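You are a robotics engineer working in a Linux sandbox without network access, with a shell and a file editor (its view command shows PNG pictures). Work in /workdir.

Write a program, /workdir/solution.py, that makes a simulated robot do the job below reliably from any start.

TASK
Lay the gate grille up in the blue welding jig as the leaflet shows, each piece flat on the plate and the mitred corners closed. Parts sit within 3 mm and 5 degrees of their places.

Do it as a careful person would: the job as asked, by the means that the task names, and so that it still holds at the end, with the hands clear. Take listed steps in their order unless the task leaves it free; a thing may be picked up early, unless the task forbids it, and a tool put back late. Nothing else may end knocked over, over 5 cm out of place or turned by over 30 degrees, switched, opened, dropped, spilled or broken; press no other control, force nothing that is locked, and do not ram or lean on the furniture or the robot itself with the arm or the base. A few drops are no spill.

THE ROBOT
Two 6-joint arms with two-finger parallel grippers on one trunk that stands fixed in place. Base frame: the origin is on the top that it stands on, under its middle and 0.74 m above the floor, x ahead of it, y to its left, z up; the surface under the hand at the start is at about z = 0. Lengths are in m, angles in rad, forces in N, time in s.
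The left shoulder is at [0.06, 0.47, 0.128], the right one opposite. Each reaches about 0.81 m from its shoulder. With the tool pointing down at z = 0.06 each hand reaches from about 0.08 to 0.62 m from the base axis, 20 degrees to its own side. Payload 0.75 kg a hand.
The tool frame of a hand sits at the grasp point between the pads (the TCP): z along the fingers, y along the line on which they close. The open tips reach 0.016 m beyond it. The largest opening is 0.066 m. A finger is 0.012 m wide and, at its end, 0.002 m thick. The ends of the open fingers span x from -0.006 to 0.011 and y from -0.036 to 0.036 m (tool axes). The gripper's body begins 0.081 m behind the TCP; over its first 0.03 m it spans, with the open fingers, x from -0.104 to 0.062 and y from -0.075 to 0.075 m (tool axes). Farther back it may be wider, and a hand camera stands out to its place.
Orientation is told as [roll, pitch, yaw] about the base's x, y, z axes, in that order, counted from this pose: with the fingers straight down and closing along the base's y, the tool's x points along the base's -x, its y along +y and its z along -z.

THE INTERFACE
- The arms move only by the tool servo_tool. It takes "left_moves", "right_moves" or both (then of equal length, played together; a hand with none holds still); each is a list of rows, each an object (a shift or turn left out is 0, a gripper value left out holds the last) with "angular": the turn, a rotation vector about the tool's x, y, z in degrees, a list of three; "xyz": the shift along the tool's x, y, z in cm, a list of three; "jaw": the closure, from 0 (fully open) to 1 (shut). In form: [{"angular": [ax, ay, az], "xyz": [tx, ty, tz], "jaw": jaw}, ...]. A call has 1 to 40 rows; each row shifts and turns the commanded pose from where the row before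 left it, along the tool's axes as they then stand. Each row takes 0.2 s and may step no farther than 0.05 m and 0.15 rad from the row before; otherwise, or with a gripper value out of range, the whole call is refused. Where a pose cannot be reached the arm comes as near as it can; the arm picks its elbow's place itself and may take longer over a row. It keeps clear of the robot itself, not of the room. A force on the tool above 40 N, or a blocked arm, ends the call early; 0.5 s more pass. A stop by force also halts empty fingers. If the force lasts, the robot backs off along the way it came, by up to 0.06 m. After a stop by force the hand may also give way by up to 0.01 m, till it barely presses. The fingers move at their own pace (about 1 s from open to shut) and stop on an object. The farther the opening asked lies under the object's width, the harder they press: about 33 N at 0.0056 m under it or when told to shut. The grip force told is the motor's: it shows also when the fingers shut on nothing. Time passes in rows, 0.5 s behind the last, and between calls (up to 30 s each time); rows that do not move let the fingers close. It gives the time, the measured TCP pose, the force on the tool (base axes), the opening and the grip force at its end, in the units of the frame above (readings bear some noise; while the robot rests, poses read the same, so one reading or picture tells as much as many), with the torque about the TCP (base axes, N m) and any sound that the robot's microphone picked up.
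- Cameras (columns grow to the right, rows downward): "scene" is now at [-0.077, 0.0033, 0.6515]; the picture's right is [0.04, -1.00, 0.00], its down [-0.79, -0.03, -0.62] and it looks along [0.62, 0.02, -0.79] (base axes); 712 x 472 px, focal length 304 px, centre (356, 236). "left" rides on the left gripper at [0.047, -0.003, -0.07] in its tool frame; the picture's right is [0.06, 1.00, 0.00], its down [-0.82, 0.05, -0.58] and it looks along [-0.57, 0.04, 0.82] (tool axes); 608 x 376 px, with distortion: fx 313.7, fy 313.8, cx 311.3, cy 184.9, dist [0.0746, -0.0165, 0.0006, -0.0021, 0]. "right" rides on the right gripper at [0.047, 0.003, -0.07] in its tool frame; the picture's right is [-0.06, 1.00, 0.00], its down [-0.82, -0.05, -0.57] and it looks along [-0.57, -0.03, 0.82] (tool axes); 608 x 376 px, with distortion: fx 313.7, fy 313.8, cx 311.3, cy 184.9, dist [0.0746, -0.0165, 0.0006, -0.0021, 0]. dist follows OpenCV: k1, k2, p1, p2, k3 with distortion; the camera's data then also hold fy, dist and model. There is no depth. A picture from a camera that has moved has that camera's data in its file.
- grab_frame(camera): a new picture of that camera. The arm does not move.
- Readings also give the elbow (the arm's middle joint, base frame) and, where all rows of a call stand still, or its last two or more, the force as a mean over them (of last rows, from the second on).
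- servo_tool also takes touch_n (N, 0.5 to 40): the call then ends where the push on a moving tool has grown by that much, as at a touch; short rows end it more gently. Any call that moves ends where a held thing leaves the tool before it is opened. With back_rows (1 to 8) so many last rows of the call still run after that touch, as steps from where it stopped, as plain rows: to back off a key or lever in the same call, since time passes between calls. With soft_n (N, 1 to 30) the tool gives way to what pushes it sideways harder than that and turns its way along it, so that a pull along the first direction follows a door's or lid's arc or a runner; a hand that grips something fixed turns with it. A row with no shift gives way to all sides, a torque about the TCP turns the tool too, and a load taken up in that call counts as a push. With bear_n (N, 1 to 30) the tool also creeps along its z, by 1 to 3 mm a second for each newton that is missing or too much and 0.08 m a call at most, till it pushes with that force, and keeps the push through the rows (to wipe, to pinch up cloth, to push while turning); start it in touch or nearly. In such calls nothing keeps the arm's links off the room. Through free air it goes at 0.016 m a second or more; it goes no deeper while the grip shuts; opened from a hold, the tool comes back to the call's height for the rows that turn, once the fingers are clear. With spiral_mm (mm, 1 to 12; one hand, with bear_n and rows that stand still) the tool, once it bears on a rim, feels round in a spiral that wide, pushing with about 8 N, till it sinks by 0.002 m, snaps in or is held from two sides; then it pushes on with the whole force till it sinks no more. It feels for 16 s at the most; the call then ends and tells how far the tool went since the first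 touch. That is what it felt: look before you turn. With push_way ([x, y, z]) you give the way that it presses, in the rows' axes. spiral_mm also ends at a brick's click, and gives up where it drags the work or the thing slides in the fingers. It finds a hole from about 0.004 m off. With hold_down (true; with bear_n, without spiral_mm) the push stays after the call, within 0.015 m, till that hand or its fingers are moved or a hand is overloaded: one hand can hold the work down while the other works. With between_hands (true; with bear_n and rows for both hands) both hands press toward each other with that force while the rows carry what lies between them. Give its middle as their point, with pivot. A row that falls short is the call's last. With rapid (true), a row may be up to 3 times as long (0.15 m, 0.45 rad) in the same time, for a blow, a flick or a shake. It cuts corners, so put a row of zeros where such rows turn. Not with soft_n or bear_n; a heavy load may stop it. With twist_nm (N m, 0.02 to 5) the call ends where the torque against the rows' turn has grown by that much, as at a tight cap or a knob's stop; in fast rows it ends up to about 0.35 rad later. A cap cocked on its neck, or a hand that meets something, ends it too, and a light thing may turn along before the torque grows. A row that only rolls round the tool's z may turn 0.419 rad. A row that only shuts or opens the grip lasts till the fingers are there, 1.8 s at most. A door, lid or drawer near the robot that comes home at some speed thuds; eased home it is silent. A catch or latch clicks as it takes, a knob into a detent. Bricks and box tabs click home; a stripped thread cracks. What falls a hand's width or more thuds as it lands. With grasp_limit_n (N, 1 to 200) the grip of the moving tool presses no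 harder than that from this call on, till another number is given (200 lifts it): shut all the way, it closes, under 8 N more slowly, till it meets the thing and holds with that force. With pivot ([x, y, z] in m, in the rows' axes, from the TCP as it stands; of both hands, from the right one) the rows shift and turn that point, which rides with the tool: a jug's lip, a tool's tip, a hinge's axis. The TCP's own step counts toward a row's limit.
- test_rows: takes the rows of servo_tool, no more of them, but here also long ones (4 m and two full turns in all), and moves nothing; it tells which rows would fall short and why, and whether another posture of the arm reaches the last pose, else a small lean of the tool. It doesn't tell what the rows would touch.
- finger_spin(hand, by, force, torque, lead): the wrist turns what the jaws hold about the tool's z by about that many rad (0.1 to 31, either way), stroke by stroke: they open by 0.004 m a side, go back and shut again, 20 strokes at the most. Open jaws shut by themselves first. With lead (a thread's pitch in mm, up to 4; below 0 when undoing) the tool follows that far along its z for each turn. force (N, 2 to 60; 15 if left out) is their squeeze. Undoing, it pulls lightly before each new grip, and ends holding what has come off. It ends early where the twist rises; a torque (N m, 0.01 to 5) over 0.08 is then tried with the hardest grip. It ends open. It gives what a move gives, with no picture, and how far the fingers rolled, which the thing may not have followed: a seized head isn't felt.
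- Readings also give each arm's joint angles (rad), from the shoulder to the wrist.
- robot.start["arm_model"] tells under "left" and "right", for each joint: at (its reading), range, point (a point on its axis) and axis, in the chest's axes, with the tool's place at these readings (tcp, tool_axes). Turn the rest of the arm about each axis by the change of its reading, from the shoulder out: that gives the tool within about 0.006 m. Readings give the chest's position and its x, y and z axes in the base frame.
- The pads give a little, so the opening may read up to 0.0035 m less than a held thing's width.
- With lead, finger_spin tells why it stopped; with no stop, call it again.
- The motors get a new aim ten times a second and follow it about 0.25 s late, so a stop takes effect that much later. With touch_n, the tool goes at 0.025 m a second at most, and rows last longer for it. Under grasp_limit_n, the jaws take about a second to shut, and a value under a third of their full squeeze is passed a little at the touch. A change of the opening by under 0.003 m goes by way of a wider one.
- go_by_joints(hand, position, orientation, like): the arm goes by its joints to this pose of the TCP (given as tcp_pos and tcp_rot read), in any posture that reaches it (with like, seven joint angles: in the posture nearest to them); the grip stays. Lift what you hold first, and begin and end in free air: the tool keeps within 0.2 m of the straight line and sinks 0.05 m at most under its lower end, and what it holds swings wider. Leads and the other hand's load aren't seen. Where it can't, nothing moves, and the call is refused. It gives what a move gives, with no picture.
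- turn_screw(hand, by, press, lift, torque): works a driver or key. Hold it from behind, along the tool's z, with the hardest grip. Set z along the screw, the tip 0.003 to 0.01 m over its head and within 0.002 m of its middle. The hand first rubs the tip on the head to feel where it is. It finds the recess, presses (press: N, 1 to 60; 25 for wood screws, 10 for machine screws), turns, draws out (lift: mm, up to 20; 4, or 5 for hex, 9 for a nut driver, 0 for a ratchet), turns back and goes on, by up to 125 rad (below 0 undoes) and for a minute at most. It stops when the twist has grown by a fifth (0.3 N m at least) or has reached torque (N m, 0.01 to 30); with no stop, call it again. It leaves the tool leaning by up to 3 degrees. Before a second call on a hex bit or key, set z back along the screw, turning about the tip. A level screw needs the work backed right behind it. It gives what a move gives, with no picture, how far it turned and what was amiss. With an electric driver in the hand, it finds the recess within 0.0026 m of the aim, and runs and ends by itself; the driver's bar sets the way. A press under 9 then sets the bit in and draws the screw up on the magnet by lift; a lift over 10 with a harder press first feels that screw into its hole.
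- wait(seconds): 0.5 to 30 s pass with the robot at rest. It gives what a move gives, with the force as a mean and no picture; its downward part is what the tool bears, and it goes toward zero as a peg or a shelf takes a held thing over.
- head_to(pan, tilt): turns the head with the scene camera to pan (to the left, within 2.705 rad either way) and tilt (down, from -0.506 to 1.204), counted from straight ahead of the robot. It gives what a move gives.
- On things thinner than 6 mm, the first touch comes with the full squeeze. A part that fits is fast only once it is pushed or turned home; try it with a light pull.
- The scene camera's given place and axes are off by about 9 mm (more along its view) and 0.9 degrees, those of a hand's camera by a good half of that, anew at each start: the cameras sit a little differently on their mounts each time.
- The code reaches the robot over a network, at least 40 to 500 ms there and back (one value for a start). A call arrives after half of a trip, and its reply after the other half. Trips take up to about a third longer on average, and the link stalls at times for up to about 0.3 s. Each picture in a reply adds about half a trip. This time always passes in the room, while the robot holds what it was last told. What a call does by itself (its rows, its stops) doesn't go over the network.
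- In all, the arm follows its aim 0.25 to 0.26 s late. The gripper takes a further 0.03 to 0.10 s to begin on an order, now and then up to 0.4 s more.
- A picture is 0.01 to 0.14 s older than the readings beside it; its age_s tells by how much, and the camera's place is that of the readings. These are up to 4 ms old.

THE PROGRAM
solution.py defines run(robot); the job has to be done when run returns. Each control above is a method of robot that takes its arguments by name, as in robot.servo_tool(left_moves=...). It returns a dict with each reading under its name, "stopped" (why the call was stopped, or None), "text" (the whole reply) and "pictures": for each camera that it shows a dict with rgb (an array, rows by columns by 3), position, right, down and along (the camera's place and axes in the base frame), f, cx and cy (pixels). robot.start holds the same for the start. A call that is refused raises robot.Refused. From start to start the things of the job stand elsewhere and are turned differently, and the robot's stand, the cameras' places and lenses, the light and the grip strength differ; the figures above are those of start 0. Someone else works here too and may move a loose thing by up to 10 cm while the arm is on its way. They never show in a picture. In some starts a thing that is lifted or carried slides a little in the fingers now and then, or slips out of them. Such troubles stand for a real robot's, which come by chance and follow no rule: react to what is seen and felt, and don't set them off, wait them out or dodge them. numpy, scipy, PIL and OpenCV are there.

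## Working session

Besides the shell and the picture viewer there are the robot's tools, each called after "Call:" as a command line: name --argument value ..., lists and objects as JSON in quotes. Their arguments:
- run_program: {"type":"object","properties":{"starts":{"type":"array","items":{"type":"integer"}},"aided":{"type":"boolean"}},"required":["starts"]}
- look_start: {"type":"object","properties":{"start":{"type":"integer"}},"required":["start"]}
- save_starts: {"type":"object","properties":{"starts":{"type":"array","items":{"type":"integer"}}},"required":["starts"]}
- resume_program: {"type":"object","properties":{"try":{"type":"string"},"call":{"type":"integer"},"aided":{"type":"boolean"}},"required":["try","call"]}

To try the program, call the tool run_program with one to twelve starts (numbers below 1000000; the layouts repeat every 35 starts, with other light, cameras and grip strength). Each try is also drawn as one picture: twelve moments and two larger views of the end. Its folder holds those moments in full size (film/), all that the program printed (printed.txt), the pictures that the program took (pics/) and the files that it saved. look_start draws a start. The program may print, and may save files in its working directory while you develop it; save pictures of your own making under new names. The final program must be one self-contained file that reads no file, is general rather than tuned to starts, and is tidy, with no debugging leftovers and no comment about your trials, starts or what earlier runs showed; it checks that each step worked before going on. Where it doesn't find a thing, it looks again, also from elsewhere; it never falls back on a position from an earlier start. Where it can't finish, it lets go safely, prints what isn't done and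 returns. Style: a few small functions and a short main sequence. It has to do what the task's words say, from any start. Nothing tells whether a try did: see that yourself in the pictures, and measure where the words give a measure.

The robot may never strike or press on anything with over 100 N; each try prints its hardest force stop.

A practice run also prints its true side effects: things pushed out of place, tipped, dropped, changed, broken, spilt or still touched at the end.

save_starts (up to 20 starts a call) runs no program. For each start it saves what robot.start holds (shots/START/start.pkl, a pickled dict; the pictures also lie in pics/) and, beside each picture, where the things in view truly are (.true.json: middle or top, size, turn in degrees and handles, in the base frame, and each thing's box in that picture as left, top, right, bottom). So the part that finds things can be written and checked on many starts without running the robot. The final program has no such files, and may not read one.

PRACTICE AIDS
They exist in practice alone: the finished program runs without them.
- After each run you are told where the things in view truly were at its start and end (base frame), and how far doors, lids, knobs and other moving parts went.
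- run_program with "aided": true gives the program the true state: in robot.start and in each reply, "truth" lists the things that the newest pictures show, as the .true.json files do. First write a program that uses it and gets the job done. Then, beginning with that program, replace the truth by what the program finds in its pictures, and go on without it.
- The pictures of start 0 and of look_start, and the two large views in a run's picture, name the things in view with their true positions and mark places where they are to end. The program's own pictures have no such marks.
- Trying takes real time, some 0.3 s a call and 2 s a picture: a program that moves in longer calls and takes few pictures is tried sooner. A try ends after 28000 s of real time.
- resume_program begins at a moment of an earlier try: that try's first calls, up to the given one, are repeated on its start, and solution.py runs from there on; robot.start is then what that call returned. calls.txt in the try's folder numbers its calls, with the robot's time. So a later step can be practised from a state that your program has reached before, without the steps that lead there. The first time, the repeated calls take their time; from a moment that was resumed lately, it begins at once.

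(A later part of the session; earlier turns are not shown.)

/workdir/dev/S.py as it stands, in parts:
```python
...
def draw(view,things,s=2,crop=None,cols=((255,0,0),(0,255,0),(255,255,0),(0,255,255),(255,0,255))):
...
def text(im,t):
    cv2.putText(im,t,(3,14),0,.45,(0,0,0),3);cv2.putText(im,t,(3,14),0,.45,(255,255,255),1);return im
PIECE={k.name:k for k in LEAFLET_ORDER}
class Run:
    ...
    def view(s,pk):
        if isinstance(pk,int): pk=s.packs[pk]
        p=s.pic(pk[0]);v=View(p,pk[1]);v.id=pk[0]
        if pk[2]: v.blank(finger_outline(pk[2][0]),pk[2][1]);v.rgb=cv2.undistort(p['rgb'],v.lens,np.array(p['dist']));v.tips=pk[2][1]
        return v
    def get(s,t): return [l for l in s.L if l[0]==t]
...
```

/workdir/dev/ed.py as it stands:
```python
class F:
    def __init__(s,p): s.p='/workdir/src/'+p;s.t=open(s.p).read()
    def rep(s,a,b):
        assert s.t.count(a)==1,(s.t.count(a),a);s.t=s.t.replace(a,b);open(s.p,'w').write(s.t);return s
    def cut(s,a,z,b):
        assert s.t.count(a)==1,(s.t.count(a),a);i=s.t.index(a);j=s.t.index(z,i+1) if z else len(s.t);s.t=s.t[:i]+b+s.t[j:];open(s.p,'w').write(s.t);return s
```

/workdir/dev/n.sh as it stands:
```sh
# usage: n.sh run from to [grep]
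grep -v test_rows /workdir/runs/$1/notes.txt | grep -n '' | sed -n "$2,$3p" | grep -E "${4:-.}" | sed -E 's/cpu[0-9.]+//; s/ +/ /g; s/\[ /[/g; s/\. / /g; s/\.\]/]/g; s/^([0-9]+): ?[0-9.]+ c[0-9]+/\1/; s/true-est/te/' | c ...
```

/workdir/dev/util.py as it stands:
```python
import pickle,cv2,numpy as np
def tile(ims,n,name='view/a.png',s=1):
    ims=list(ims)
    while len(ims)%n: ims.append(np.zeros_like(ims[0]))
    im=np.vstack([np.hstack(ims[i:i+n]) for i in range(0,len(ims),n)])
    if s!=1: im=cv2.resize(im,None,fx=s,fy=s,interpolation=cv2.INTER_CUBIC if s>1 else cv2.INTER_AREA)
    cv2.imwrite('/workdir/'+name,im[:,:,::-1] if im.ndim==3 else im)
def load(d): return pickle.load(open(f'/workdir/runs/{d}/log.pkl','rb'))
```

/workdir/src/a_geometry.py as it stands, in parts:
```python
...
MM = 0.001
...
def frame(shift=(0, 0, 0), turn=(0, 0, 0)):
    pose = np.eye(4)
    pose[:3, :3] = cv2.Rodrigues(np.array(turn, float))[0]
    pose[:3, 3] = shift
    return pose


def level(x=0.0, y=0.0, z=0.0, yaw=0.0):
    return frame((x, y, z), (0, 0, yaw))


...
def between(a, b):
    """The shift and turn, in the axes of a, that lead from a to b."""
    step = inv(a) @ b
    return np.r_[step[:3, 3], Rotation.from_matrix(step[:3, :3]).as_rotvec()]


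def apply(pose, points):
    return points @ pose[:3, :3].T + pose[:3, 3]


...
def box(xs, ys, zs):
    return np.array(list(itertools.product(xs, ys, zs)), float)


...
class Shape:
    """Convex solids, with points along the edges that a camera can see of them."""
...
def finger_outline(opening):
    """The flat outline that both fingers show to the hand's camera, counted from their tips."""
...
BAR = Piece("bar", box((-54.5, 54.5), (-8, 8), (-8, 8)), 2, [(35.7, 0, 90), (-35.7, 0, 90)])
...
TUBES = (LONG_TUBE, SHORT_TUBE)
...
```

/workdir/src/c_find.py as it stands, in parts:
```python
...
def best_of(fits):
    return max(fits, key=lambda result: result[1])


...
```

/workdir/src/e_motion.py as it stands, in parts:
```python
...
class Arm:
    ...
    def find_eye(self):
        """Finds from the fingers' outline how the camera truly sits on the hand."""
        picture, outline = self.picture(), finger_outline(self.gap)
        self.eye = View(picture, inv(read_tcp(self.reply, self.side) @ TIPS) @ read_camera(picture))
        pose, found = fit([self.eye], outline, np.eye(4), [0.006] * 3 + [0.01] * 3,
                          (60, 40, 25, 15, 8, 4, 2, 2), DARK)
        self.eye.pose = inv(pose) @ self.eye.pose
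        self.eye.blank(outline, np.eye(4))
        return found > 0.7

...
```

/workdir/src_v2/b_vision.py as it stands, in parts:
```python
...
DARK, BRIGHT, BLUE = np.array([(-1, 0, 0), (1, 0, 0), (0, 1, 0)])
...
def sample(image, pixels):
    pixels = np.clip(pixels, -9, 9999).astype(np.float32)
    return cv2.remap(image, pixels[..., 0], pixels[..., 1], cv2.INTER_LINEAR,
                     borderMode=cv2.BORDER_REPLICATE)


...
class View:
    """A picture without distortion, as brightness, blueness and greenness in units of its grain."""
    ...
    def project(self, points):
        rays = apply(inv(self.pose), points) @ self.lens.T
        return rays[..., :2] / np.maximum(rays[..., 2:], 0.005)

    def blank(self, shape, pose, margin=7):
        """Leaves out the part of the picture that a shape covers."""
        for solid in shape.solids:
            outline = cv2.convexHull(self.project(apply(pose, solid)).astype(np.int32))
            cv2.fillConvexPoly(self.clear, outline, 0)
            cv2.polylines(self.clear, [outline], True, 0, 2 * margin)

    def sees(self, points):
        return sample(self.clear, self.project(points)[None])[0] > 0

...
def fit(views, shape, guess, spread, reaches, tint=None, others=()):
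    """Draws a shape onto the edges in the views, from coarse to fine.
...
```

```bash
cd /workdir/dev && cat > e10.py <<'E'
from S import *
import pickle,os
C=pickle.load(open('/tmp/eyes.pkl','rb'));X=[];t=time.time()
for n,p,T,gap in C:
    v=View(p,T);o=finger_outline(gap)
    r=[fit([v],o,frame(s*MM),[0.02]*3+[0.01]*3,(40,25,15,8,4,2,2),DARK) for s in box((0,-7,7),(0,-5,5),(0,-9,9))]
    b=best_of(r)
    X.append(np.r_[between(np.eye(4),b[0])*U,b[1]*100,sum(norm(between(a[0],b[0])[:3])<.0005 for a in r)])
    if b[1]<.8 or X[-1][-1]<5 or n[0]=='r': print(n,X[-1])
X=np.array(X);print(X.mean(0),X.std(0),X.min(0),X.max(0),(time.time()-t)/len(C),sep='\n')
E
OMP_NUM_THREADS=1 python3 e10.py
```

```text
s2l [ 1.9 -3.5  4.4 -0.1  0.1  0.5 76.3 24. ]
s3l [ 5.6 -1.3  3.   0.2  0.1 -0.1 79.6 15. ]
s10l [-12.3   1.6  12.4   0.3  -0.2  -0.2  79.2  17. ]
s18l [ 1.6 -1.1  2.1 -0.1 -0.1  0.1 79.4 16. ]
s22r [-4.6 -1.  11.1 -0.2 -0.  -0.3 77.6 23. ]
s23l [-3.1  0.6  7.3 -0.   0.1  0.5 77.6 26. ]
s26r [-8.2  3.1 -6.2 -0.1 -0.2 -0.2 75.5 18. ]
s27r [-6.9  5.2  0.9 -0.1 -0.2  0.  78.9 13. ]
s29r [-1.8  0.1  7.3  0.  -0.2 -0.5 79.1 23. ]
s34r [-9.  -5.5  7.1  0.1 -0.1  0.2 79.2 18. ]
r195_3 [  8.4  -6.1 -12.5   0.2   0.2   0.1  94.2  10. ]
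r195_5 [  8.5  -6.1 -13.1   0.2   0.2  -0.   81.5  11. ]
r195_7 [  8.3  -6.1 -12.7   0.1   0.2  -0.2  91.7   6. ]
r195_9 [  8.7  -6.3 -12.6   0.1   0.1   0.   85.6   9. ]
r195_11 [  9.   -6.8 -13.    0.1   0.1  -0.1  77.6   9. ]
r195_13 [  8.4  -6.1 -12.7   0.2   0.1   0.   84.6   8. ]
r195_15 [  8.2  -6.1 -12.3   0.2   0.1   0.   84.1   8. ]
r195_17 [  8.8  -6.2 -12.6   0.2   0.2   0.   89.4  11. ]
r195_2 [  8.8  -6.2 -12.7   0.1   0.2   0.   95.7  10. ]
[-0.4 -1.   0.1  0.1 -0.  -0.  85.9 19.8]
[5.3 3.3 6.8 0.2 0.2 0.2 5.  4.8]
[-12.3  -6.8 -13.1  -0.4  -0.5  -0.5  75.5   6. ]
[ 9.   6.1 16.5  0.7  0.3  0.7 96.6 27. ]
0.5036740966990024
```

```bash
cd /workdir/dev && python3 - <<'E'
from ed import F
F('e_motion.py').rep('''        pose, found = fit([self.eye], outline, np.eye(4), [0.006] * 3 + [0.01] * 3,
                          (60, 40, 25, 15, 8, 4, 2, 2), DARK)
''','''        pose, found = best_of(
            fit([self.eye], outline, frame(shift * MM), [0.02] * 3 + [0.01] * 3, (40, 25, 15, 8, 4, 2, 2), DARK)
            for shift in box((0, -7, 7), (0, -5, 5), (0, -9, 9)))
''').rep('return found > 0.7','return found > 0.65')
E
cat > h5.py <<'E'
from S import *
import pickle
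C=pickle.load(open('/tmp/chk.pkl','rb'))
tl=lambda T:np.degrees(np.arccos(min(1,abs(T[2,2]))))
def model(piece,inset,spacing):
    body=piece.corners/MM;body=body-np.sign(body)*(0,inset,0)
    return Shape([body],spacing=spacing)
V=[]
for run,name,pid,p,pk,held,r,tips,t in C:
    p=dict(p);p['rgb']=cv2.imdecode(p['rgb'],1);v=View(p,pk[1]);v.blank(finger_outline(pk[2][0]),pk[2][1]);V.append(v)
pads=level(z=-.005)
for inset,spacing,reaches in [(0,5,(10,6,4,3)),(0,1.5,(10,6,4,3,2,2)),(.3,1.5,(10,6,4,3,2,2)),(.6,1.5,(10,6,4,3,2,2)),(.3,5,(10,6,4,3)),(.6,5,(10,6,4,3))]:
    M={k.name:model(k,inset,spacing) for k in (BAR,*TUBES)};out={k:[] for k in M}
    for (run,name,pid,p,pk,held,r,tips,t),v in zip(C,V):
        tt=min(t['tilt'],180-t['tilt'])
        if abs(tt-tl(tips@held))>1.2 or tt>3: continue
        axes=abs(held[:3,:3].T);spread=np.r_[axes@(0.005,0.0005,0.004),axes@(0.005,0.1,0.02)]
        pose,f=fit([v],M[name],tips@held,spread,reaches)
        D=inv(pads)@inv(tips)@pose@inv(held)@pads
        out[name].append(np.r_[(between(np.eye(4),D)*U)[[0,2,4]],f*100])
    print(inset,spacing)
    for k,o in out.items(): o=np.array(o);print('  ',k,len(o),np.median(o,0),o.std(0),np.percentile(abs(o[:,2]),[50,90,100]))
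E
OMP_NUM_THREADS=1 python3 h5.py
```

```text
0 5
   bar 72 [-0.7  0.9 -0.8 62.4] [0.7 0.9 0.8 9. ] [0.9 1.5 2.3]
   long tube 46 [-0.3  0.6 -0.  71. ] [0.6 1.1 0.9 7.5] [0.5 1.1 2.6]
   short tube 57 [-0.3  0.4 -0.5 68.5] [0.7 1.1 0.7 8.1] [0.5 1.  2.5]
0 1.5
   bar 72 [-2.3  3.2 -1.2 76.5] [2.4 2.1 2.  7.8] [1.8 3.5 5.6]
   long tube 46 [-0.4  1.3 -0.5 74.7] [1.7 1.4 1.2 7.9] [0.7 2.1 3.5]
   short tube 57 [-0.7  0.9 -0.4 73.6] [1.7 1.7 1.1 8.4] [0.5 1.5 5.1]
0.3 1.5
   bar 72 [-1.   1.9 -1.1 81.2] [2.9 2.2 1.9 9. ] [1.5 4.  5.1]
   long tube 46 [ 0.4 -0.5  0.  75.4] [1.8 1.4 1.3 7.7] [0.8 2.3 3.3]
   short tube 57 [ 0.9 -0.9  0.3 73.8] [2.3 1.8 1.4 9. ] [0.7 1.9 5. ]
0.6 1.5
   bar 72 [ 0.5  0.7 -1.5 83.2] [ 2.2  1.7  1.4 11.8] [1.6 2.9 4.2]
   long tube 46 [ 1.4 -2.2  0.2 74.1] [2.  1.7 1.4 8.4] [0.9 2.3 3.2]
   short tube 57 [ 1.8 -2.8  1.  72.8] [ 2.   1.7  1.2 10.7] [1.3 2.1 3.1]
0.3 5
   bar 72 [-0.3  0.8 -0.5 66.2] [0.8 0.9 0.9 9.9] [0.7 1.6 2.5]
   long tube 46 [ 0.2 -0.3  0.2 68.6] [0.7 1.2 0.9 8.3] [0.6 1.5 2. ]
   short tube 57 [ 0.4 -0.8  0.2 67.4] [ 0.8  1.   0.8 12.4] [0.5 1.3 3.1]
0.6 5
   bar 72 [ 0.3  0.1 -0.6 69.5] [ 0.7  0.8  0.7 13.3] [0.6 1.5 1.7]
   long tube 46 [ 0.5 -0.9  0.1 66.9] [ 0.7  1.2  0.9 11.2] [0.5 1.3 2.3]
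   short tube 57 [ 0.7 -1.4  0.2 62.3] [ 0.7  0.7  0.7 16.5] [0.5 1.1 1.8]
```

```bash
cd /workdir/dev && cat > h6.py <<'E'
from S import *
import pickle
C=pickle.load(open('/tmp/chk.pkl','rb'))
tl=lambda T:np.degrees(np.arccos(min(1,abs(T[2,2]))))
def model(piece,inset,spacing):
    body=piece.corners/MM;body=body-np.sign(body)*(0,inset,0)
    return Shape([body],spacing=spacing)
V=[]
for run,name,pid,p,pk,held,r,tips,t in C:
    p=dict(p);p['rgb']=cv2.imdecode(p['rgb'],1);v=View(p,pk[1]);v.blank(finger_outline(pk[2][0]),pk[2][1]);V.append(v)
pads=level(z=-.005)
ALL={}
for key,M in [('piece',PIECE),('in.4',{k.name:model(k,.4,5) for k in (BAR,*TUBES)}),('in.4d',{k.name:model(k,.4,3) for k in (BAR,*TUBES)})]:
    A=[]
    for (run,name,pid,p,pk,held,r,tips,t),v in zip(C,V):
        axes=abs(held[:3,:3].T);spread=np.r_[axes@(0.005,0.0005,0.004),axes@(0.005,0.1,0.02)]
        fits=[fit([v],M[name],tips@held,spread,(10,6,4,3))]
        fits+=[fit([v],M[name],tips@pads@frame(turn=(0,s,0))@inv(pads)@held,spread,(24,16,10,6,4,3)) for s in (0,.13,-.13,.26,-.26,.4,-.4)]
        A.append(fits)
    ALL[key]=A
    for margin in (.05,.1,.2):
        E=[];bad=[]
        for (run,name,pid,p,pk,held,r,tips,t),fits in zip(C,A):
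            k=PIECE[name];tt=min(t['tilt'],180-t['tilt'])
            pose,f=best_of([fits[0]]+[(a,b-margin) for a,b in fits[1:]])
            moved=norm(apply(pose,k.ends)-apply(tips@held,k.ends),axis=1).max()
            if not(f>.3 and moved>MM+.015*k.length): pose=tips@held
            E.append(abs(tl(pose)-tt))
            if E[-1]>2.6: bad.append('%s%s%d:%.0f>%.0f/%d'%(run[9:],name[0],pid,tl(tips@held),tl(pose),tt))
        print(key,margin,'%.2f'%np.mean(E),len(bad),*bad[:12])
E=[abs(tl(c[7]@c[6])-min(c[8]['tilt'],180-c[8]['tilt'])) for c in C];print('old',np.mean(E),(np.array(E)>2.6).sum())
E
OMP_NUM_THREADS=1 python3 h6.py
```

```text
piece 0.05 1.70 22 141b134:0>4/0 149l118:0>3/0 160b101:1>9/1 164b121:0>5/0 164b133:0>4/0 164l156:5>11/5 168s175:0>7/1 189b128:0>4/0 189b129:0>0/4 189b131:0>0/5 189b133:0>0/4 189b135:0>4/0
piece 0.1 1.57 16 140b99:0>1/5 149l118:0>3/0 164b121:0>5/0 164l156:5>11/5 168s176:0>0/3 189b128:0>4/0 189b129:0>0/4 189b131:0>0/5 189b133:0>0/4 189b135:0>4/0 189b139:0>4/0 189b140:0>0/4
piece 0.2 1.46 10 140b99:0>1/5 149l118:0>3/0 168s176:0>0/3 189b129:0>0/4 189b131:0>0/5 189b133:0>0/4 189b140:0>0/4 190l140:0>0/6 201b88:0>0/90 201b89:0>0/90
in.4 0.05 2.08 38 140b89:0>5/0 140b99:0>0/5 141b116:0>4/0 141b127:0>7/1 141b139:0>8/1 141l154:14>17/14 149b104:0>4/0 149b110:0>5/0 149s159:0>3/0 149s161:1>3/0 160b100:0>4/0 160b101:1>7/1
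in.4 0.1 1.60 19 140b89:0>5/0 140b99:0>0/5 149b104:0>4/0 149s161:1>3/0 164b127:0>5/0 164b134:0>8/1 168s174:0>6/0 168s175:0>6/1 168s176:0>0/3 178b103:0>5/0 189b129:0>0/4 189b131:0>0/5
in.4 0.2 1.44 10 140b99:0>0/5 168s174:0>3/0 168s176:0>0/3 189b129:0>0/4 189b131:0>0/5 189b133:0>0/4 189b140:0>0/4 190l135:0>0/4 201b88:0>2/90 201b89:0>0/90
in.4d 0.05 1.98 36 140b89:0>5/0 140b90:1>5/1 140b96:0>3/0 140b99:0>2/5 141b133:0>4/1 141b139:0>7/1 141l154:14>17/14 149b103:0>5/0 149b104:0>4/0 149b110:0>5/0 149l118:0>4/0 160b100:0>3/0
in.4d 0.1 1.66 17 140b96:0>3/0 140b99:0>2/5 149b103:0>5/0 149b104:0>4/0 160b100:0>3/0 164b134:0>9/1 168s174:0>6/0 168s175:0>7/1 178b103:0>3/0 189b114:0>4/0 189b115:0>6/0 189b131:0>1/5
in.4d 0.2 1.55 11 140b96:0>3/0 140b99:0>2/5 160b100:0>3/0 168s174:0>3/0 178b103:0>3/0 189b131:0>1/5 189b140:0>0/4 190l135:0>0/4 190l140:0>0/6 201b88:0>2/90 201b89:0>0/90
old 1.5638663963657269 15
```

```bash
cd /workdir && for r in 177 178 190 192; do echo == $r; sh dev/n.sh 017_start$r 1 2000 'PLAN.*tube|review.*tube.*place [01]|TROUBLE' | sed -E 's/PLAN (\w+) tube (\w+).*/PLAN \1 \2/; s/review //; s/tube place //; s/ jig//; s/ tilt.*//; s/ t0.0//' | awk '{printf "%s | ", $0} /PLAN/{print ""}' | cut -c1-420 | tail -22; echo; done
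```

```text
== 177
46 p54 TROUBLE the ring is not where it was | 103 p86 TROUBLE there is no way to the diamond | 196 p123 PLAN long left | 
213 p128 long 1 0.77 [0.4 -64.4 21.7] y180.0 te [0.4 -0.4 0.3] | 215 p130 PLAN long left | 
232 p135 long 0 0.72 [0.4 65.8 21.7] y-0.3 te [-0.4 -0.8 0.3] | 234 p137 PLAN short left | 
251 p142 short 0 0.76 [109.6 -1.3 21.7] y-90.0 te [-0.3 0.4 0.3] | 255 p144 long 1 0.78 [-1.1 -65.3 21.7] y179.6 te [-0.1 -0.3 0.3] | 259 p146 long 0 0.74 [1.7 65.6 21.7] y-0.3 te [-1.7 -0.6 0.3] | 261 p148 PLAN short left | 
279 p153 short 1 0.67 [-108.1 0.2 21.7] y90.3 te [0.8 -0.1 0.3] | 283 p155 long 1 0.65 [-0.6 -66 21.7] y179.9 te [-0.6 -0 0.3] | 291 p159 short 0 0.74 [109.8 -1.2 21.7] y-90.2 te [-0.2 0.2 0.3] | 296 p161 PLAN long left | 
309 p166 long 0 0.53 0.55 [0.9 65 21.7] y-0.4 te [-2.9 -1 0.3] | 313 p168 short 0 0.71 [109.7 -1.2 21.7] y-90.0 te [-0.2 0.3 0.3] | 319 p172 short 1 0.58 0.70 [-110.2 -1.5 21.7] y90.2 te [0.5 -0.2 0.3] | 320 p172 PLAN short right | 
333 p177 short 1 0.55 0.77 [-109 -1 21.7] y89.8 te [0 -0 0.3] | 337 p179 long 1 0.72 [0.2 -66.1 21.7] y180.0 te [0.2 -0.1 0.3] | 341 p181 long 0 0.73 [1 65.2 21.7] y-0.5 te [-1 -0.2 0.3] | 345 p183 short 0 0.66 [109.8 -1 21.7] y-90.2 te [-0 0.2 0.3] | 349 p185 long 0 0.74 [1 65.2 21.7] y-0.4 te [-1 -0.2 0.3] | 350 p185 PLAN long left | 
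361 p188 long 0 0.62 [0.8 64.2 21.7] y0.1 te [-2.8 -0.2 0.3] | 365 p190 short 0 0.69 [109.8 -0.8 21.7] y-90.2 te [0.2 0.2 0.3] | 371 p194 short 1 0.50 0.62 [-110.1 -2 21.7] y90.3 te [-0 -0.1 0.3] | 372 p194 PLAN short right | 
385 p199 short 1 0.51 0.70 [-108.5 -1 21.7] y89.9 te [0 -0.5 0.3] | 391 p203 long 1 0.56 0.60 [-0.6 -65.9 21.7] y180.0 te [-0.6 0.1 0.3] | 395 p205 long 0 0.73 [0.8 65.3 21.7] y-0.6 te [-1.8 -0.3 0.3] | 399 p207 short 0 0.71 [109.5 -1.1 21.7] y-90.1 te [-0.1 0.5 0.3] | 403 p209 long 0 0.72 [0.9 65.2 21.7] y-0.5 te [-1.9 -0.2 0.3] | 404 p209 PLAN long right | 
415 p212 long 0 0.64 [-1.8 66.1 21.7] y0.1 te [-0.2 -0.1 0.3] | 419 p214 short 0 0.67 [109.8 -0.9 21.7] y-90.2 te [0.1 0.2 0.3] | 425 p218 short 1 0.57 0.70 [-109.9 -1.2 21.7] y90.6 te [0.2 -0.9 0.3] | 426 p218 PLAN short right | 
439 p223 short 1 0.53 0.63 [-108.4 -0.8 21.7] y90.0 te [-0.2 -0.4 0.3] | 445 p227 long 1 0.56 0.60 [-0.6 -66 21.7] y180.0 te [-1.6 0 0.3] | 449 p229 long 0 0.74 [-1.5 66.3 21.7] y-0.1 te [0.5 -0.2 0.3] | 453 p231 short 0 0.70 [109.5 -1.3 21.7] y-90.1 te [-0.3 0.5 0.3] | 

== 178
196 p108 PLAN long left | 
213 p113 long 0 0.79 [-0.1 65.9 21.7] y-0.4 te [0.1 -0.9 0.3] | 215 p115 PLAN long left | 
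229 p120 PLAN long right | 
246 p125 long 1 0.68 [-1 -64.3 21.7] y179.8 te [-0 -0.3 0.3] | 248 p127 PLAN short left | 
265 p132 short 0 0.72 [108.7 0.5 21.7] y-89.7 te [0.5 0.3 0.3] | 269 p134 long 0 0.76 [0.1 66.1 21.7] y0.0 te [-0.1 -0.1 0.3] | 273 p136 long 1 0.70 [-0.9 -64.9 21.7] y179.5 te [0.1 0.1 0.3] | 275 p138 PLAN short left | 
289 p143 PLAN short right | 
307 p148 short 1 0.75 [-107.9 -1.2 21.7] y90.0 te [0.2 0.1 0.3] | 311 p150 long 0 0.65 [0.5 66.5 21.7] y-0.0 te [-0.5 -0.5 0.3] | 315 p152 short 0 0.63 [108.7 -0.3 21.7] y-89.7 te [-0.3 0.3 0.3] | 319 p154 long 1 0.67 [0 -66 21.7] y-180.0 te [-1 0 0.3] | 323 p156 long 0 0.65 [0.3 66.3 21.7] y0.0 te [-0.3 -0.3 0.3] | 324 p156 PLAN long right | 
335 p159 long 0 0.64 [0.2 64.7 21.7] y-0.1 te [-0.2 -0.7 0.3] | 339 p161 short 0 0.61 [109.3 -0.4 21.7] y-89.9 te [-0.4 -0.3 0.3] | 343 p163 short 1 0.78 [-108.4 -1.6 21.7] y90.3 te [0.6 -0.4 0.3] | 

== 190
235 p122 PLAN long left | 
252 p127 long 1 0.69 [0.8 -64.7 21.7] y179.8 te [-0.2 0.3 0.3] | 255 p132 PLAN long left | 
270 p137 PLAN long left | 
287 p142 long 0 0.75 [-0.2 64 21.7] y0.0 te [0.2 0 0.3] | 289 p144 PLAN short left | 
306 p149 short 0 0.76 [109.9 0.3 21.7] y-90.0 te [-0.7 0.1 0.3] | 310 p151 long 1 0.75 [0.4 -65.6 21.7] y179.7 te [0.4 0.4 0.3] | 314 p153 long 0 0.76 [0.6 64.3 21.7] y0.4 te [-1.6 -0.3 0.3] | 316 p155 PLAN short left | 
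340 p164 short 0 0.70 [110 0.7 21.7] y-90.1 te [-0.3 -0 0.3] | 344 p166 long 1 0.74 [0.5 -66 21.7] y180.0 te [-0.5 -0 0.3] | 348 p168 long 0 0.75 [1.2 65.8 21.7] y-0.3 te [-0.2 0.2 0.3] | 353 p170 PLAN short left | 
364 p173 short 1 0.70 [-108.7 -0.9 21.7] y90.1 te [1.9 0.3 0.3] | 368 p175 short 0 0.78 [110 0.7 21.7] y-90.1 te [-0.3 0 0.3] | 372 p177 long 1 0.80 [0.4 -66.1 21.7] y179.9 te [-0.6 -0.1 0.3] | 376 p179 long 0 0.73 [1.8 66.1 21.7] y-0.1 te [-0.8 -0.1 0.3] | 380 p181 short 0 0.71 [110 0.6 21.7] y-90.1 te [-0.4 -0 0.3] | 381 p181 PLAN short left | 
392 p184 short 0 0.74 [108.1 -0.8 21.7] y-89.9 te [-0.8 -0.1 0.3] | 396 p186 long 1 0.69 [0.3 -66 21.7] y179.9 te [0.3 -0 0.3] | 400 p188 short 1 0.69 [-108.7 -0.5 21.7] y90.0 te [1.5 0.3 0.3] | 404 p190 long 0 0.70 [1.2 66.2 21.7] y-0.1 te [-0.2 -0.2 0.3] | 405 p190 PLAN long left | 
416 p193 long 0 0.76 [0.3 64.5 21.7] y-0.0 te [-1.3 0.5 0.3] | 420 p195 short 0 0.75 [108.7 -1.2 21.7] y-90.1 te [-0.2 0.3 0.3] | 424 p197 short 1 0.75 [-109.7 -1.5 21.7] y90.1 te [1.5 0.3 0.3] | 425 p197 PLAN short left | 
436 p200 short 1 0.79 [-108.3 -0.4 21.7] y90.4 te [1.4 -0.3 0.3] | 440 p202 short 0 0.74 [108.7 -1.3 21.7] y-90.2 te [-0.3 0.3 0.3] | 444 p204 long 1 0.77 [0.9 -66 21.7] y179.9 te [0.9 -0 0.3] | 448 p206 long 0 0.74 [1.1 65.5 21.7] y-0.4 te [-1.1 -0.5 0.3] | 449 p206 PLAN long left | 
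460 p209 long 0 0.73 [0.1 64.4 21.7] y0.0 te [-1.1 -0.4 0.3] | 464 p211 short 0 0.77 [108.7 -1.2 21.7] y-90.1 te [-0.2 0.3 0.3] | 468 p213 short 1 0.74 [-109.8 -2 21.7] y90.1 te [0 0.2 0.3] | 469 p213 PLAN short left | 
480 p216 short 1 0.78 [-108.6 -0.6 21.7] y90.3 te [0.6 0.4 0.3] | 484 p218 short 0 0.76 [108.7 -1.3 21.7] y-90.1 te [-0.3 0.3 0.3] | 488 p220 long 1 0.77 [0.8 -66.1 21.7] y179.9 te [0.8 -0.1 0.3] | 492 p222 long 0 0.74 [1 65.5 21.7] y-0.3 te [-1 -0.5 0.3] | 

== 192
75 p63 TROUBLE right arm: stopped in row 5 (right hand): the held thing left the tool | 76 p63 TROUBLE the ring slipped out | 198 p111 PLAN long left | 
215 p116 long 0 0.79 [0.5 65.4 21.7] y0.3 te [0.5 -0.4 0.3] | 220 p127 PLAN long left | 
252 p136 long 1 0.80 [1.1 -64.8 21.7] y179.8 te [0.1 0.2 0.3] | 254 p138 PLAN short left | 
255 p139 TROUBLE the short tube is not where it was | 258 p141 PLAN short left | 
264 p143 TROUBLE the short tube slipped out | 265 p143 TROUBLE the short tube slipped out | 267 p143 TROUBLE left arm: stopped in row 1 (left hand): the held thing left the tool | 271 p145 long 0 0.80 [0.3 65.4 21.7] y0.3 te [0.7 -0.4 0.3] | 276 p149 long 1 0.82 [1.1 -64.8 21.7] y179.9 te [0.1 0.2 0.3] | 278 p151 PLAN short left | 
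295 p156 short 0 0.77 [110.1 0.3 21.7] y-89.9 te [0.3 -0.1 0.3] | 299 p158 long 0 0.79 [1.5 65.5 21.7] y0.5 te [-1.5 -0.4 0.3] | 304 p160 PLAN long left | 
318 p165 short 0 0.81 [110.1 0.2 21.7] y-89.9 te [0.2 -0.1 0.3] | 323 p167 PLAN long left | 
324 p168 TROUBLE the long tube is not where it was | 330 p170 PLAN long left | 
340 p173 long 1 0.77 [0.8 -64.8 21.7] y-179.8 te [5.8 0.2 0.3] | 344 p175 short 0 0.81 [110 0.1 21.7] y-89.9 te [0.1 -0 0.3] | 346 p177 PLAN short left | 
360 p182 PLAN short left | 
374 p187 PLAN short right | 
392 p192 short 1 0.76 [-108 -0.6 21.7] y89.9 te [-0.4 0 0.3] | 396 p194 long 0 0.82 [1.9 65.8 21.7] y0.3 te [-0.9 -0.8 0.3] | 400 p196 short 0 0.79 [110 0 21.7] y-89.9 te [0 -0 0.3] | 405 p198 PLAN long left | 
416 p201 long 1 0.81 [0.5 -64.2 21.7] y-179.6 te [1.5 -0.3 0.3] | 420 p203 short 0 0.77 [110 0.1 21.7] y-90.0 te [0.1 -0 0.3] | 428 p207 short 1 0.82 [-109.1 -0.8 21.7] y89.3 te [0.8 -0.1 0.3] | 432 p209 long 0 0.82 [1.8 65.8 21.7] y0.3 te [-0.8 -0.8 0.3] | 433 p209 PLAN long left | 
444 p212 long 0 0.72 [1.5 66.3 21.7] y0.1 te [-2.5 -0.3 0.3] | 448 p214 short 0 0.84 [110 0.4 21.7] y-90.0 te [0.4 -0 0.3] | 452 p216 short 1 0.83 [-109.7 -0.9 21.7] y89.7 te [-0.1 0.3 0.3] | 456 p218 long 0 0.81 [2.1 66.1 21.7] y0.1 te [-3.1 -0.1 0.3] | 457 p218 PLAN long right | 
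468 p221 long 0 0.69 [-0.8 64.5 21.7] y-0.2 te [-1.2 -0.5 0.3] | 472 p223 short 0 0.83 [110.1 0.4 21.7] y-89.9 te [0.4 -0.1 0.3] | 476 p225 short 1 0.75 [-110.2 -1.4 21.7] y90.1 te [0.4 -0.2 0.3] | 477 p225 PLAN short right | 
488 p228 short 1 0.75 [-108.5 -1.1 21.7] y89.7 te [0.1 -0.5 0.3] | 492 p230 long 0 0.82 [1 65.5 21.7] y-0.3 te [-1 -0.5 0.3] | 496 p232 short 0 0.80 [110 -0 21.7] y-89.9 te [-0 -0 0.3] | 500 p234 long 1 0.70 [1.3 -65 21.7] y-179.7 te [1.3 -0 0.3] | 504 p236 long 0 0.81 [0.9 65.5 21.7] y-0.4 te [-0.9 -0.5 0.3] | 505 p236 PLAN long left | 
516 p239 long 0 0.84 [0.7 65 21.7] y-0.1 te [-1.7 0 0.3] | 520 p241 short 0 0.78 [110.1 0.6 21.7] y-89.9 te [0.6 -0.1 0.3] | 524 p243 short 1 0.70 [-109.8 0.3 21.7] y90.3 te [-1.3 0.2 0.3] | 
```

```bash
cd /workdir/dev && cat > m1.py <<'E'
from S import *
R=Run(sys.argv[1]);rv=R.get('review');state={}
for _,name,before,views,pose,others in rv:
    if 'tube' in name:
        l=inv(R.jig)@pose;state[(name,np.sign(l[1,3] if 'long' in name else l[0,3]))]=(PIECE[name],pose)
ims=[]
V=[R.view(pk) for r in rv[-4:] for pk in r[3]]
for i,j in ((1,1),(-1,1),(1,-1),(-1,-1)):
    c=apply(R.jig,np.array([.109*i,.065*j,.032]))
    vs=sorted([v for v in V if v.sees(c[None]+box((-.01,.01),(-.01,.01),(0,))).all()],key=lambda v:norm(v.pose[:3,3]-c))[:2]
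    for v in vs:
        ims.append(text(draw(v,list(state.values()),5,(c,300,300)),'%d %d p%d'%(i,j,v.id)))
tile(ims,4)
E
OMP_NUM_THREADS=1 python3 m1.py 017_start190; cat util.py | head -30
```

```text
import pickle,cv2,numpy as np
def tile(ims,n,name='view/a.png',s=1):
    ims=list(ims)
    while len(ims)%n: ims.append(np.zeros_like(ims[0]))
    im=np.vstack([np.hstack(ims[i:i+n]) for i in range(0,len(ims),n)])
    if s!=1: im=cv2.resize(im,None,fx=s,fy=s,interpolation=cv2.INTER_CUBIC if s>1 else cv2.INTER_AREA)
    cv2.imwrite('/workdir/'+name,im[:,:,::-1] if im.ndim==3 else im)
def load(d): return pickle.load(open(f'/workdir/runs/{d}/log.pkl','rb'))
```

View /workdir/view/a.png

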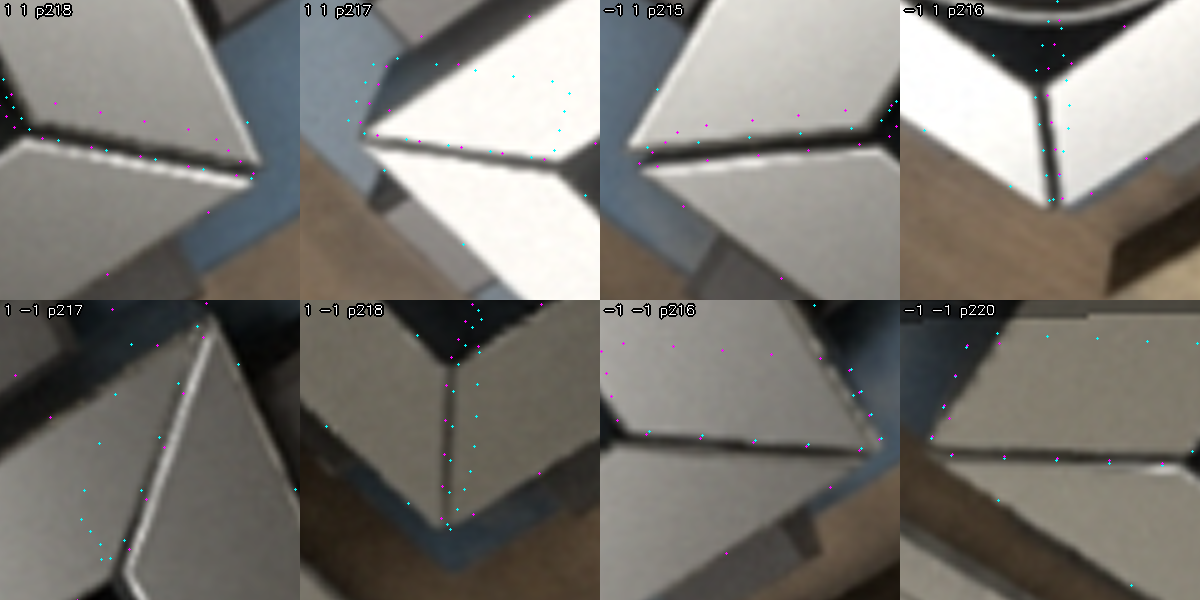

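```bash
cd /workdir/dev && cat > m2.py <<'E'
from S import *
def widths(views,pose,end):
    across=np.arange(-6,6.01,.1)
    P=apply(pose@level(end*.065,0,.01,-end*np.pi/4),box(across,np.linspace(-6,6,9),(0,))*MM)
    out=[]
    for v in views:
        if v.sees(P).all():
            pr=np.exp(sample(v.tones,v.project(P).reshape(len(across),-1,2))[...,0]).mean(1)
            ch=abs(pr-np.linspace(pr[0],pr[-1],len(pr)))
            out.append((np.ptp(across[ch>.5*ch.max()]),v,P.mean(0)))
    return out
ims=[]
for run in sys.argv[1:]:
    R=Run(run);state={}
    for _,name,before,views,pose,others in R.get('review'):
        l=inv(R.jig)@pose
        if 'short' in name and abs(abs(l[0,3])-.109)<.003 and abs(l[1,3])<.004 and l[2,3]<.024:
            V=[R.view(pk) for pk in views];s=''
            for end in (1,-1):
                W=widths(V,pose,end);s+=' ['+' '.join('%.1f'%w[0] for w in W)+']'
                if W and (np.ptp([w[0] for w in W])>.8 or W[0][0]>2.6): ims+=[text(draw(v,[],2.5,(c,150,150)),'%.1f'%w) for w,v,c in W[:2]]
            print(run[9:],'+' if l[0,3]>0 else '-',s,end=';')
    print()
tile(ims[:32],8)
E
OMP_NUM_THREADS=1 python3 m2.py 017_start{177,178,189,190,192,201,206}
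```

```text
177 +  [3.3 2.2] [3.1];177 -  [2.0 1.1] [1.8 1.8];177 +  [1.8 3.7] [2.8 1.7];177 +  [1.4 2.0] [3.9];177 -  [1.3 1.4 3.2 2.2] [2.0 6.6 3.0 1.3];177 -  [1.4 1.4 2.5 2.4] [2.1 6.0 3.0 1.4];177 +  [1.7 3.6] [3.0 1.8];177 +  [1.7 3.7] [3.9 2.6];177 -  [2.9 1.3 2.9 2.1] [2.0 4.7 2.8 1.3];177 -  [2.6 1.3 3.0 2.1] [2.0 6.8 2.6 1.4];177 +  [1.5 1.7] [3.1];177 +  [3.3 1.7] [3.9 5.2];177 -  [1.4 1.4 2.8 2.4] [2.0 4.7 2.9 1.3];177 -  [2.4 1.4 1.9 2.9] [2.1 3.2 2.2 2.7];177 +  [1.5 1.8] [4.3];
178 +  [2.3 3.3] [2.6 1.2];178 -  [1.3 2.0] [1.7 1.0];178 +  [1.9 3.5] [2.6 1.2];178 +  [1.8 3.0] [2.6 1.2];178 -  [1.2 1.9] [1.6 1.0];
189 +  [2.3 3.1] [2.7 2.2];189 -  [2.7 2.0] [2.1 1.6];189 +  [3.1 2.2] [2.0 2.9];
190 +  [2.4 3.4] [2.7 2.4];190 -  [4.8 5.0 4.6 4.3] [1.6 1.6 2.2 3.6];190 +  [2.4 3.2] [2.6 2.0];190 -  [4.9 4.7] [1.6 1.6];190 -  [1.9 2.5] [2.6 2.5];190 +  [3.3 2.4] [2.1 2.5];190 +  [2.3 3.2] [2.6 2.1];190 +  [1.8 1.0] [2.6 1.8];190 -  [1.5 2.1] [2.3 2.4];190 +  [1.7 1.1] [1.9 2.6];190 -  [2.0 1.1] [1.7 2.1];190 -  [1.6 2.3] [1.8 1.7];190 +  [1.1 1.8] [2.1 2.5];190 +  [1.7 1.1] [2.0 2.8];190 -  [2.1 2.2] [1.3 1.8];190 -  [1.8 2.3] [1.7 1.7];190 +  [1.1 1.7] [2.3 2.6];
192 +  [2.5 2.3] [2.9 2.3];192 +  [4.0 3.8] [2.3 3.0];192 +  [5.0 4.6] [2.3 2.8];192 -  [1.6 1.4] [1.6 1.6];192 +  [2.1 1.9] [2.8 2.0];192 +  [2.8 1.8] [2.2 1.8];192 -  [1.9 2.0] [2.3 0.9];192 +  [2.2 2.0] [2.6 2.8];192 -  [2.3 2.4] [2.5 1.0];192 +  [2.2 2.3] [2.7 3.1];192 -  [1.7 1.9] [3.0 1.0];192 -  [1.4 1.5] [1.3 1.5];192 +  [1.8 2.0] [1.9 2.6];192 +  [1.7 2.0] [2.1 3.2];192 -  [1.8 2.1] [1.8 1.3];
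201 +  [2.0 2.9] [2.4 2.0];201 -  [2.9 2.0] [1.2 2.1];201 +  [2.0 1.7] [1.9 2.4];201 +  [0.9 1.9] [2.6 2.9];201 -  [2.2 2.1] [1.7 1.6];201 +  [0.9 1.6] [2.6 2.9];201 -  [2.2 2.2] [4.0 1.5];201 +  [0.9 1.6] [2.7 3.0];201 +  [1.6 0.9] [2.4 1.9];201 -  [1.9 1.8] [1.5 1.6];201 -  [1.3 1.5] [1.7 2.1];201 +  [1.0 1.7] [2.0 2.4];
206 +  [2.8 2.1] [1.7 2.5];206 -  [1.7 2.9] [1.2 2.2];206 +  [2.3 1.6] [1.7 3.2];206 +  [1.9 1.4] [1.6 2.5];206 -  [2.7 2.2] [1.6 1.7];206 +  [1.9 1.3] [1.6 2.5];206 +  [3.5 2.6] [1.7 1.1];206 -  [2.5 1.9] [1.7 1.8];206 +  [1.8 1.2] [1.6 3.5];206 -  [3.1 2.4] [1.6 1.8];206 +  [1.7 1.2] [1.6 2.9];206 +  [2.7 2.6] [2.1 1.3];206 -  [2.5 1.9] [1.6 1.8];206 +  [1.7 1.4] [1.9 2.8];206 +  [3.5 2.6] [2.2 1.5];206 -  [2.2 1.8] [1.6 1.7];206 +  [2.0 1.5] [1.4 2.6];206 -  [2.7 2.3] [1.6 1.7];206 +  [1.6 1.2] [1.7 3.2];206 -  [2.8 2.1] [1.3 1.5];206 +  [1.5 1.2] [1.8 2.5];206 -  [2.8 2.1] [1.6 1.4];206 +  [1.5 1.2] [1.5 3.1];206 -  [3.2 2.5] [1.7 1.8];
```

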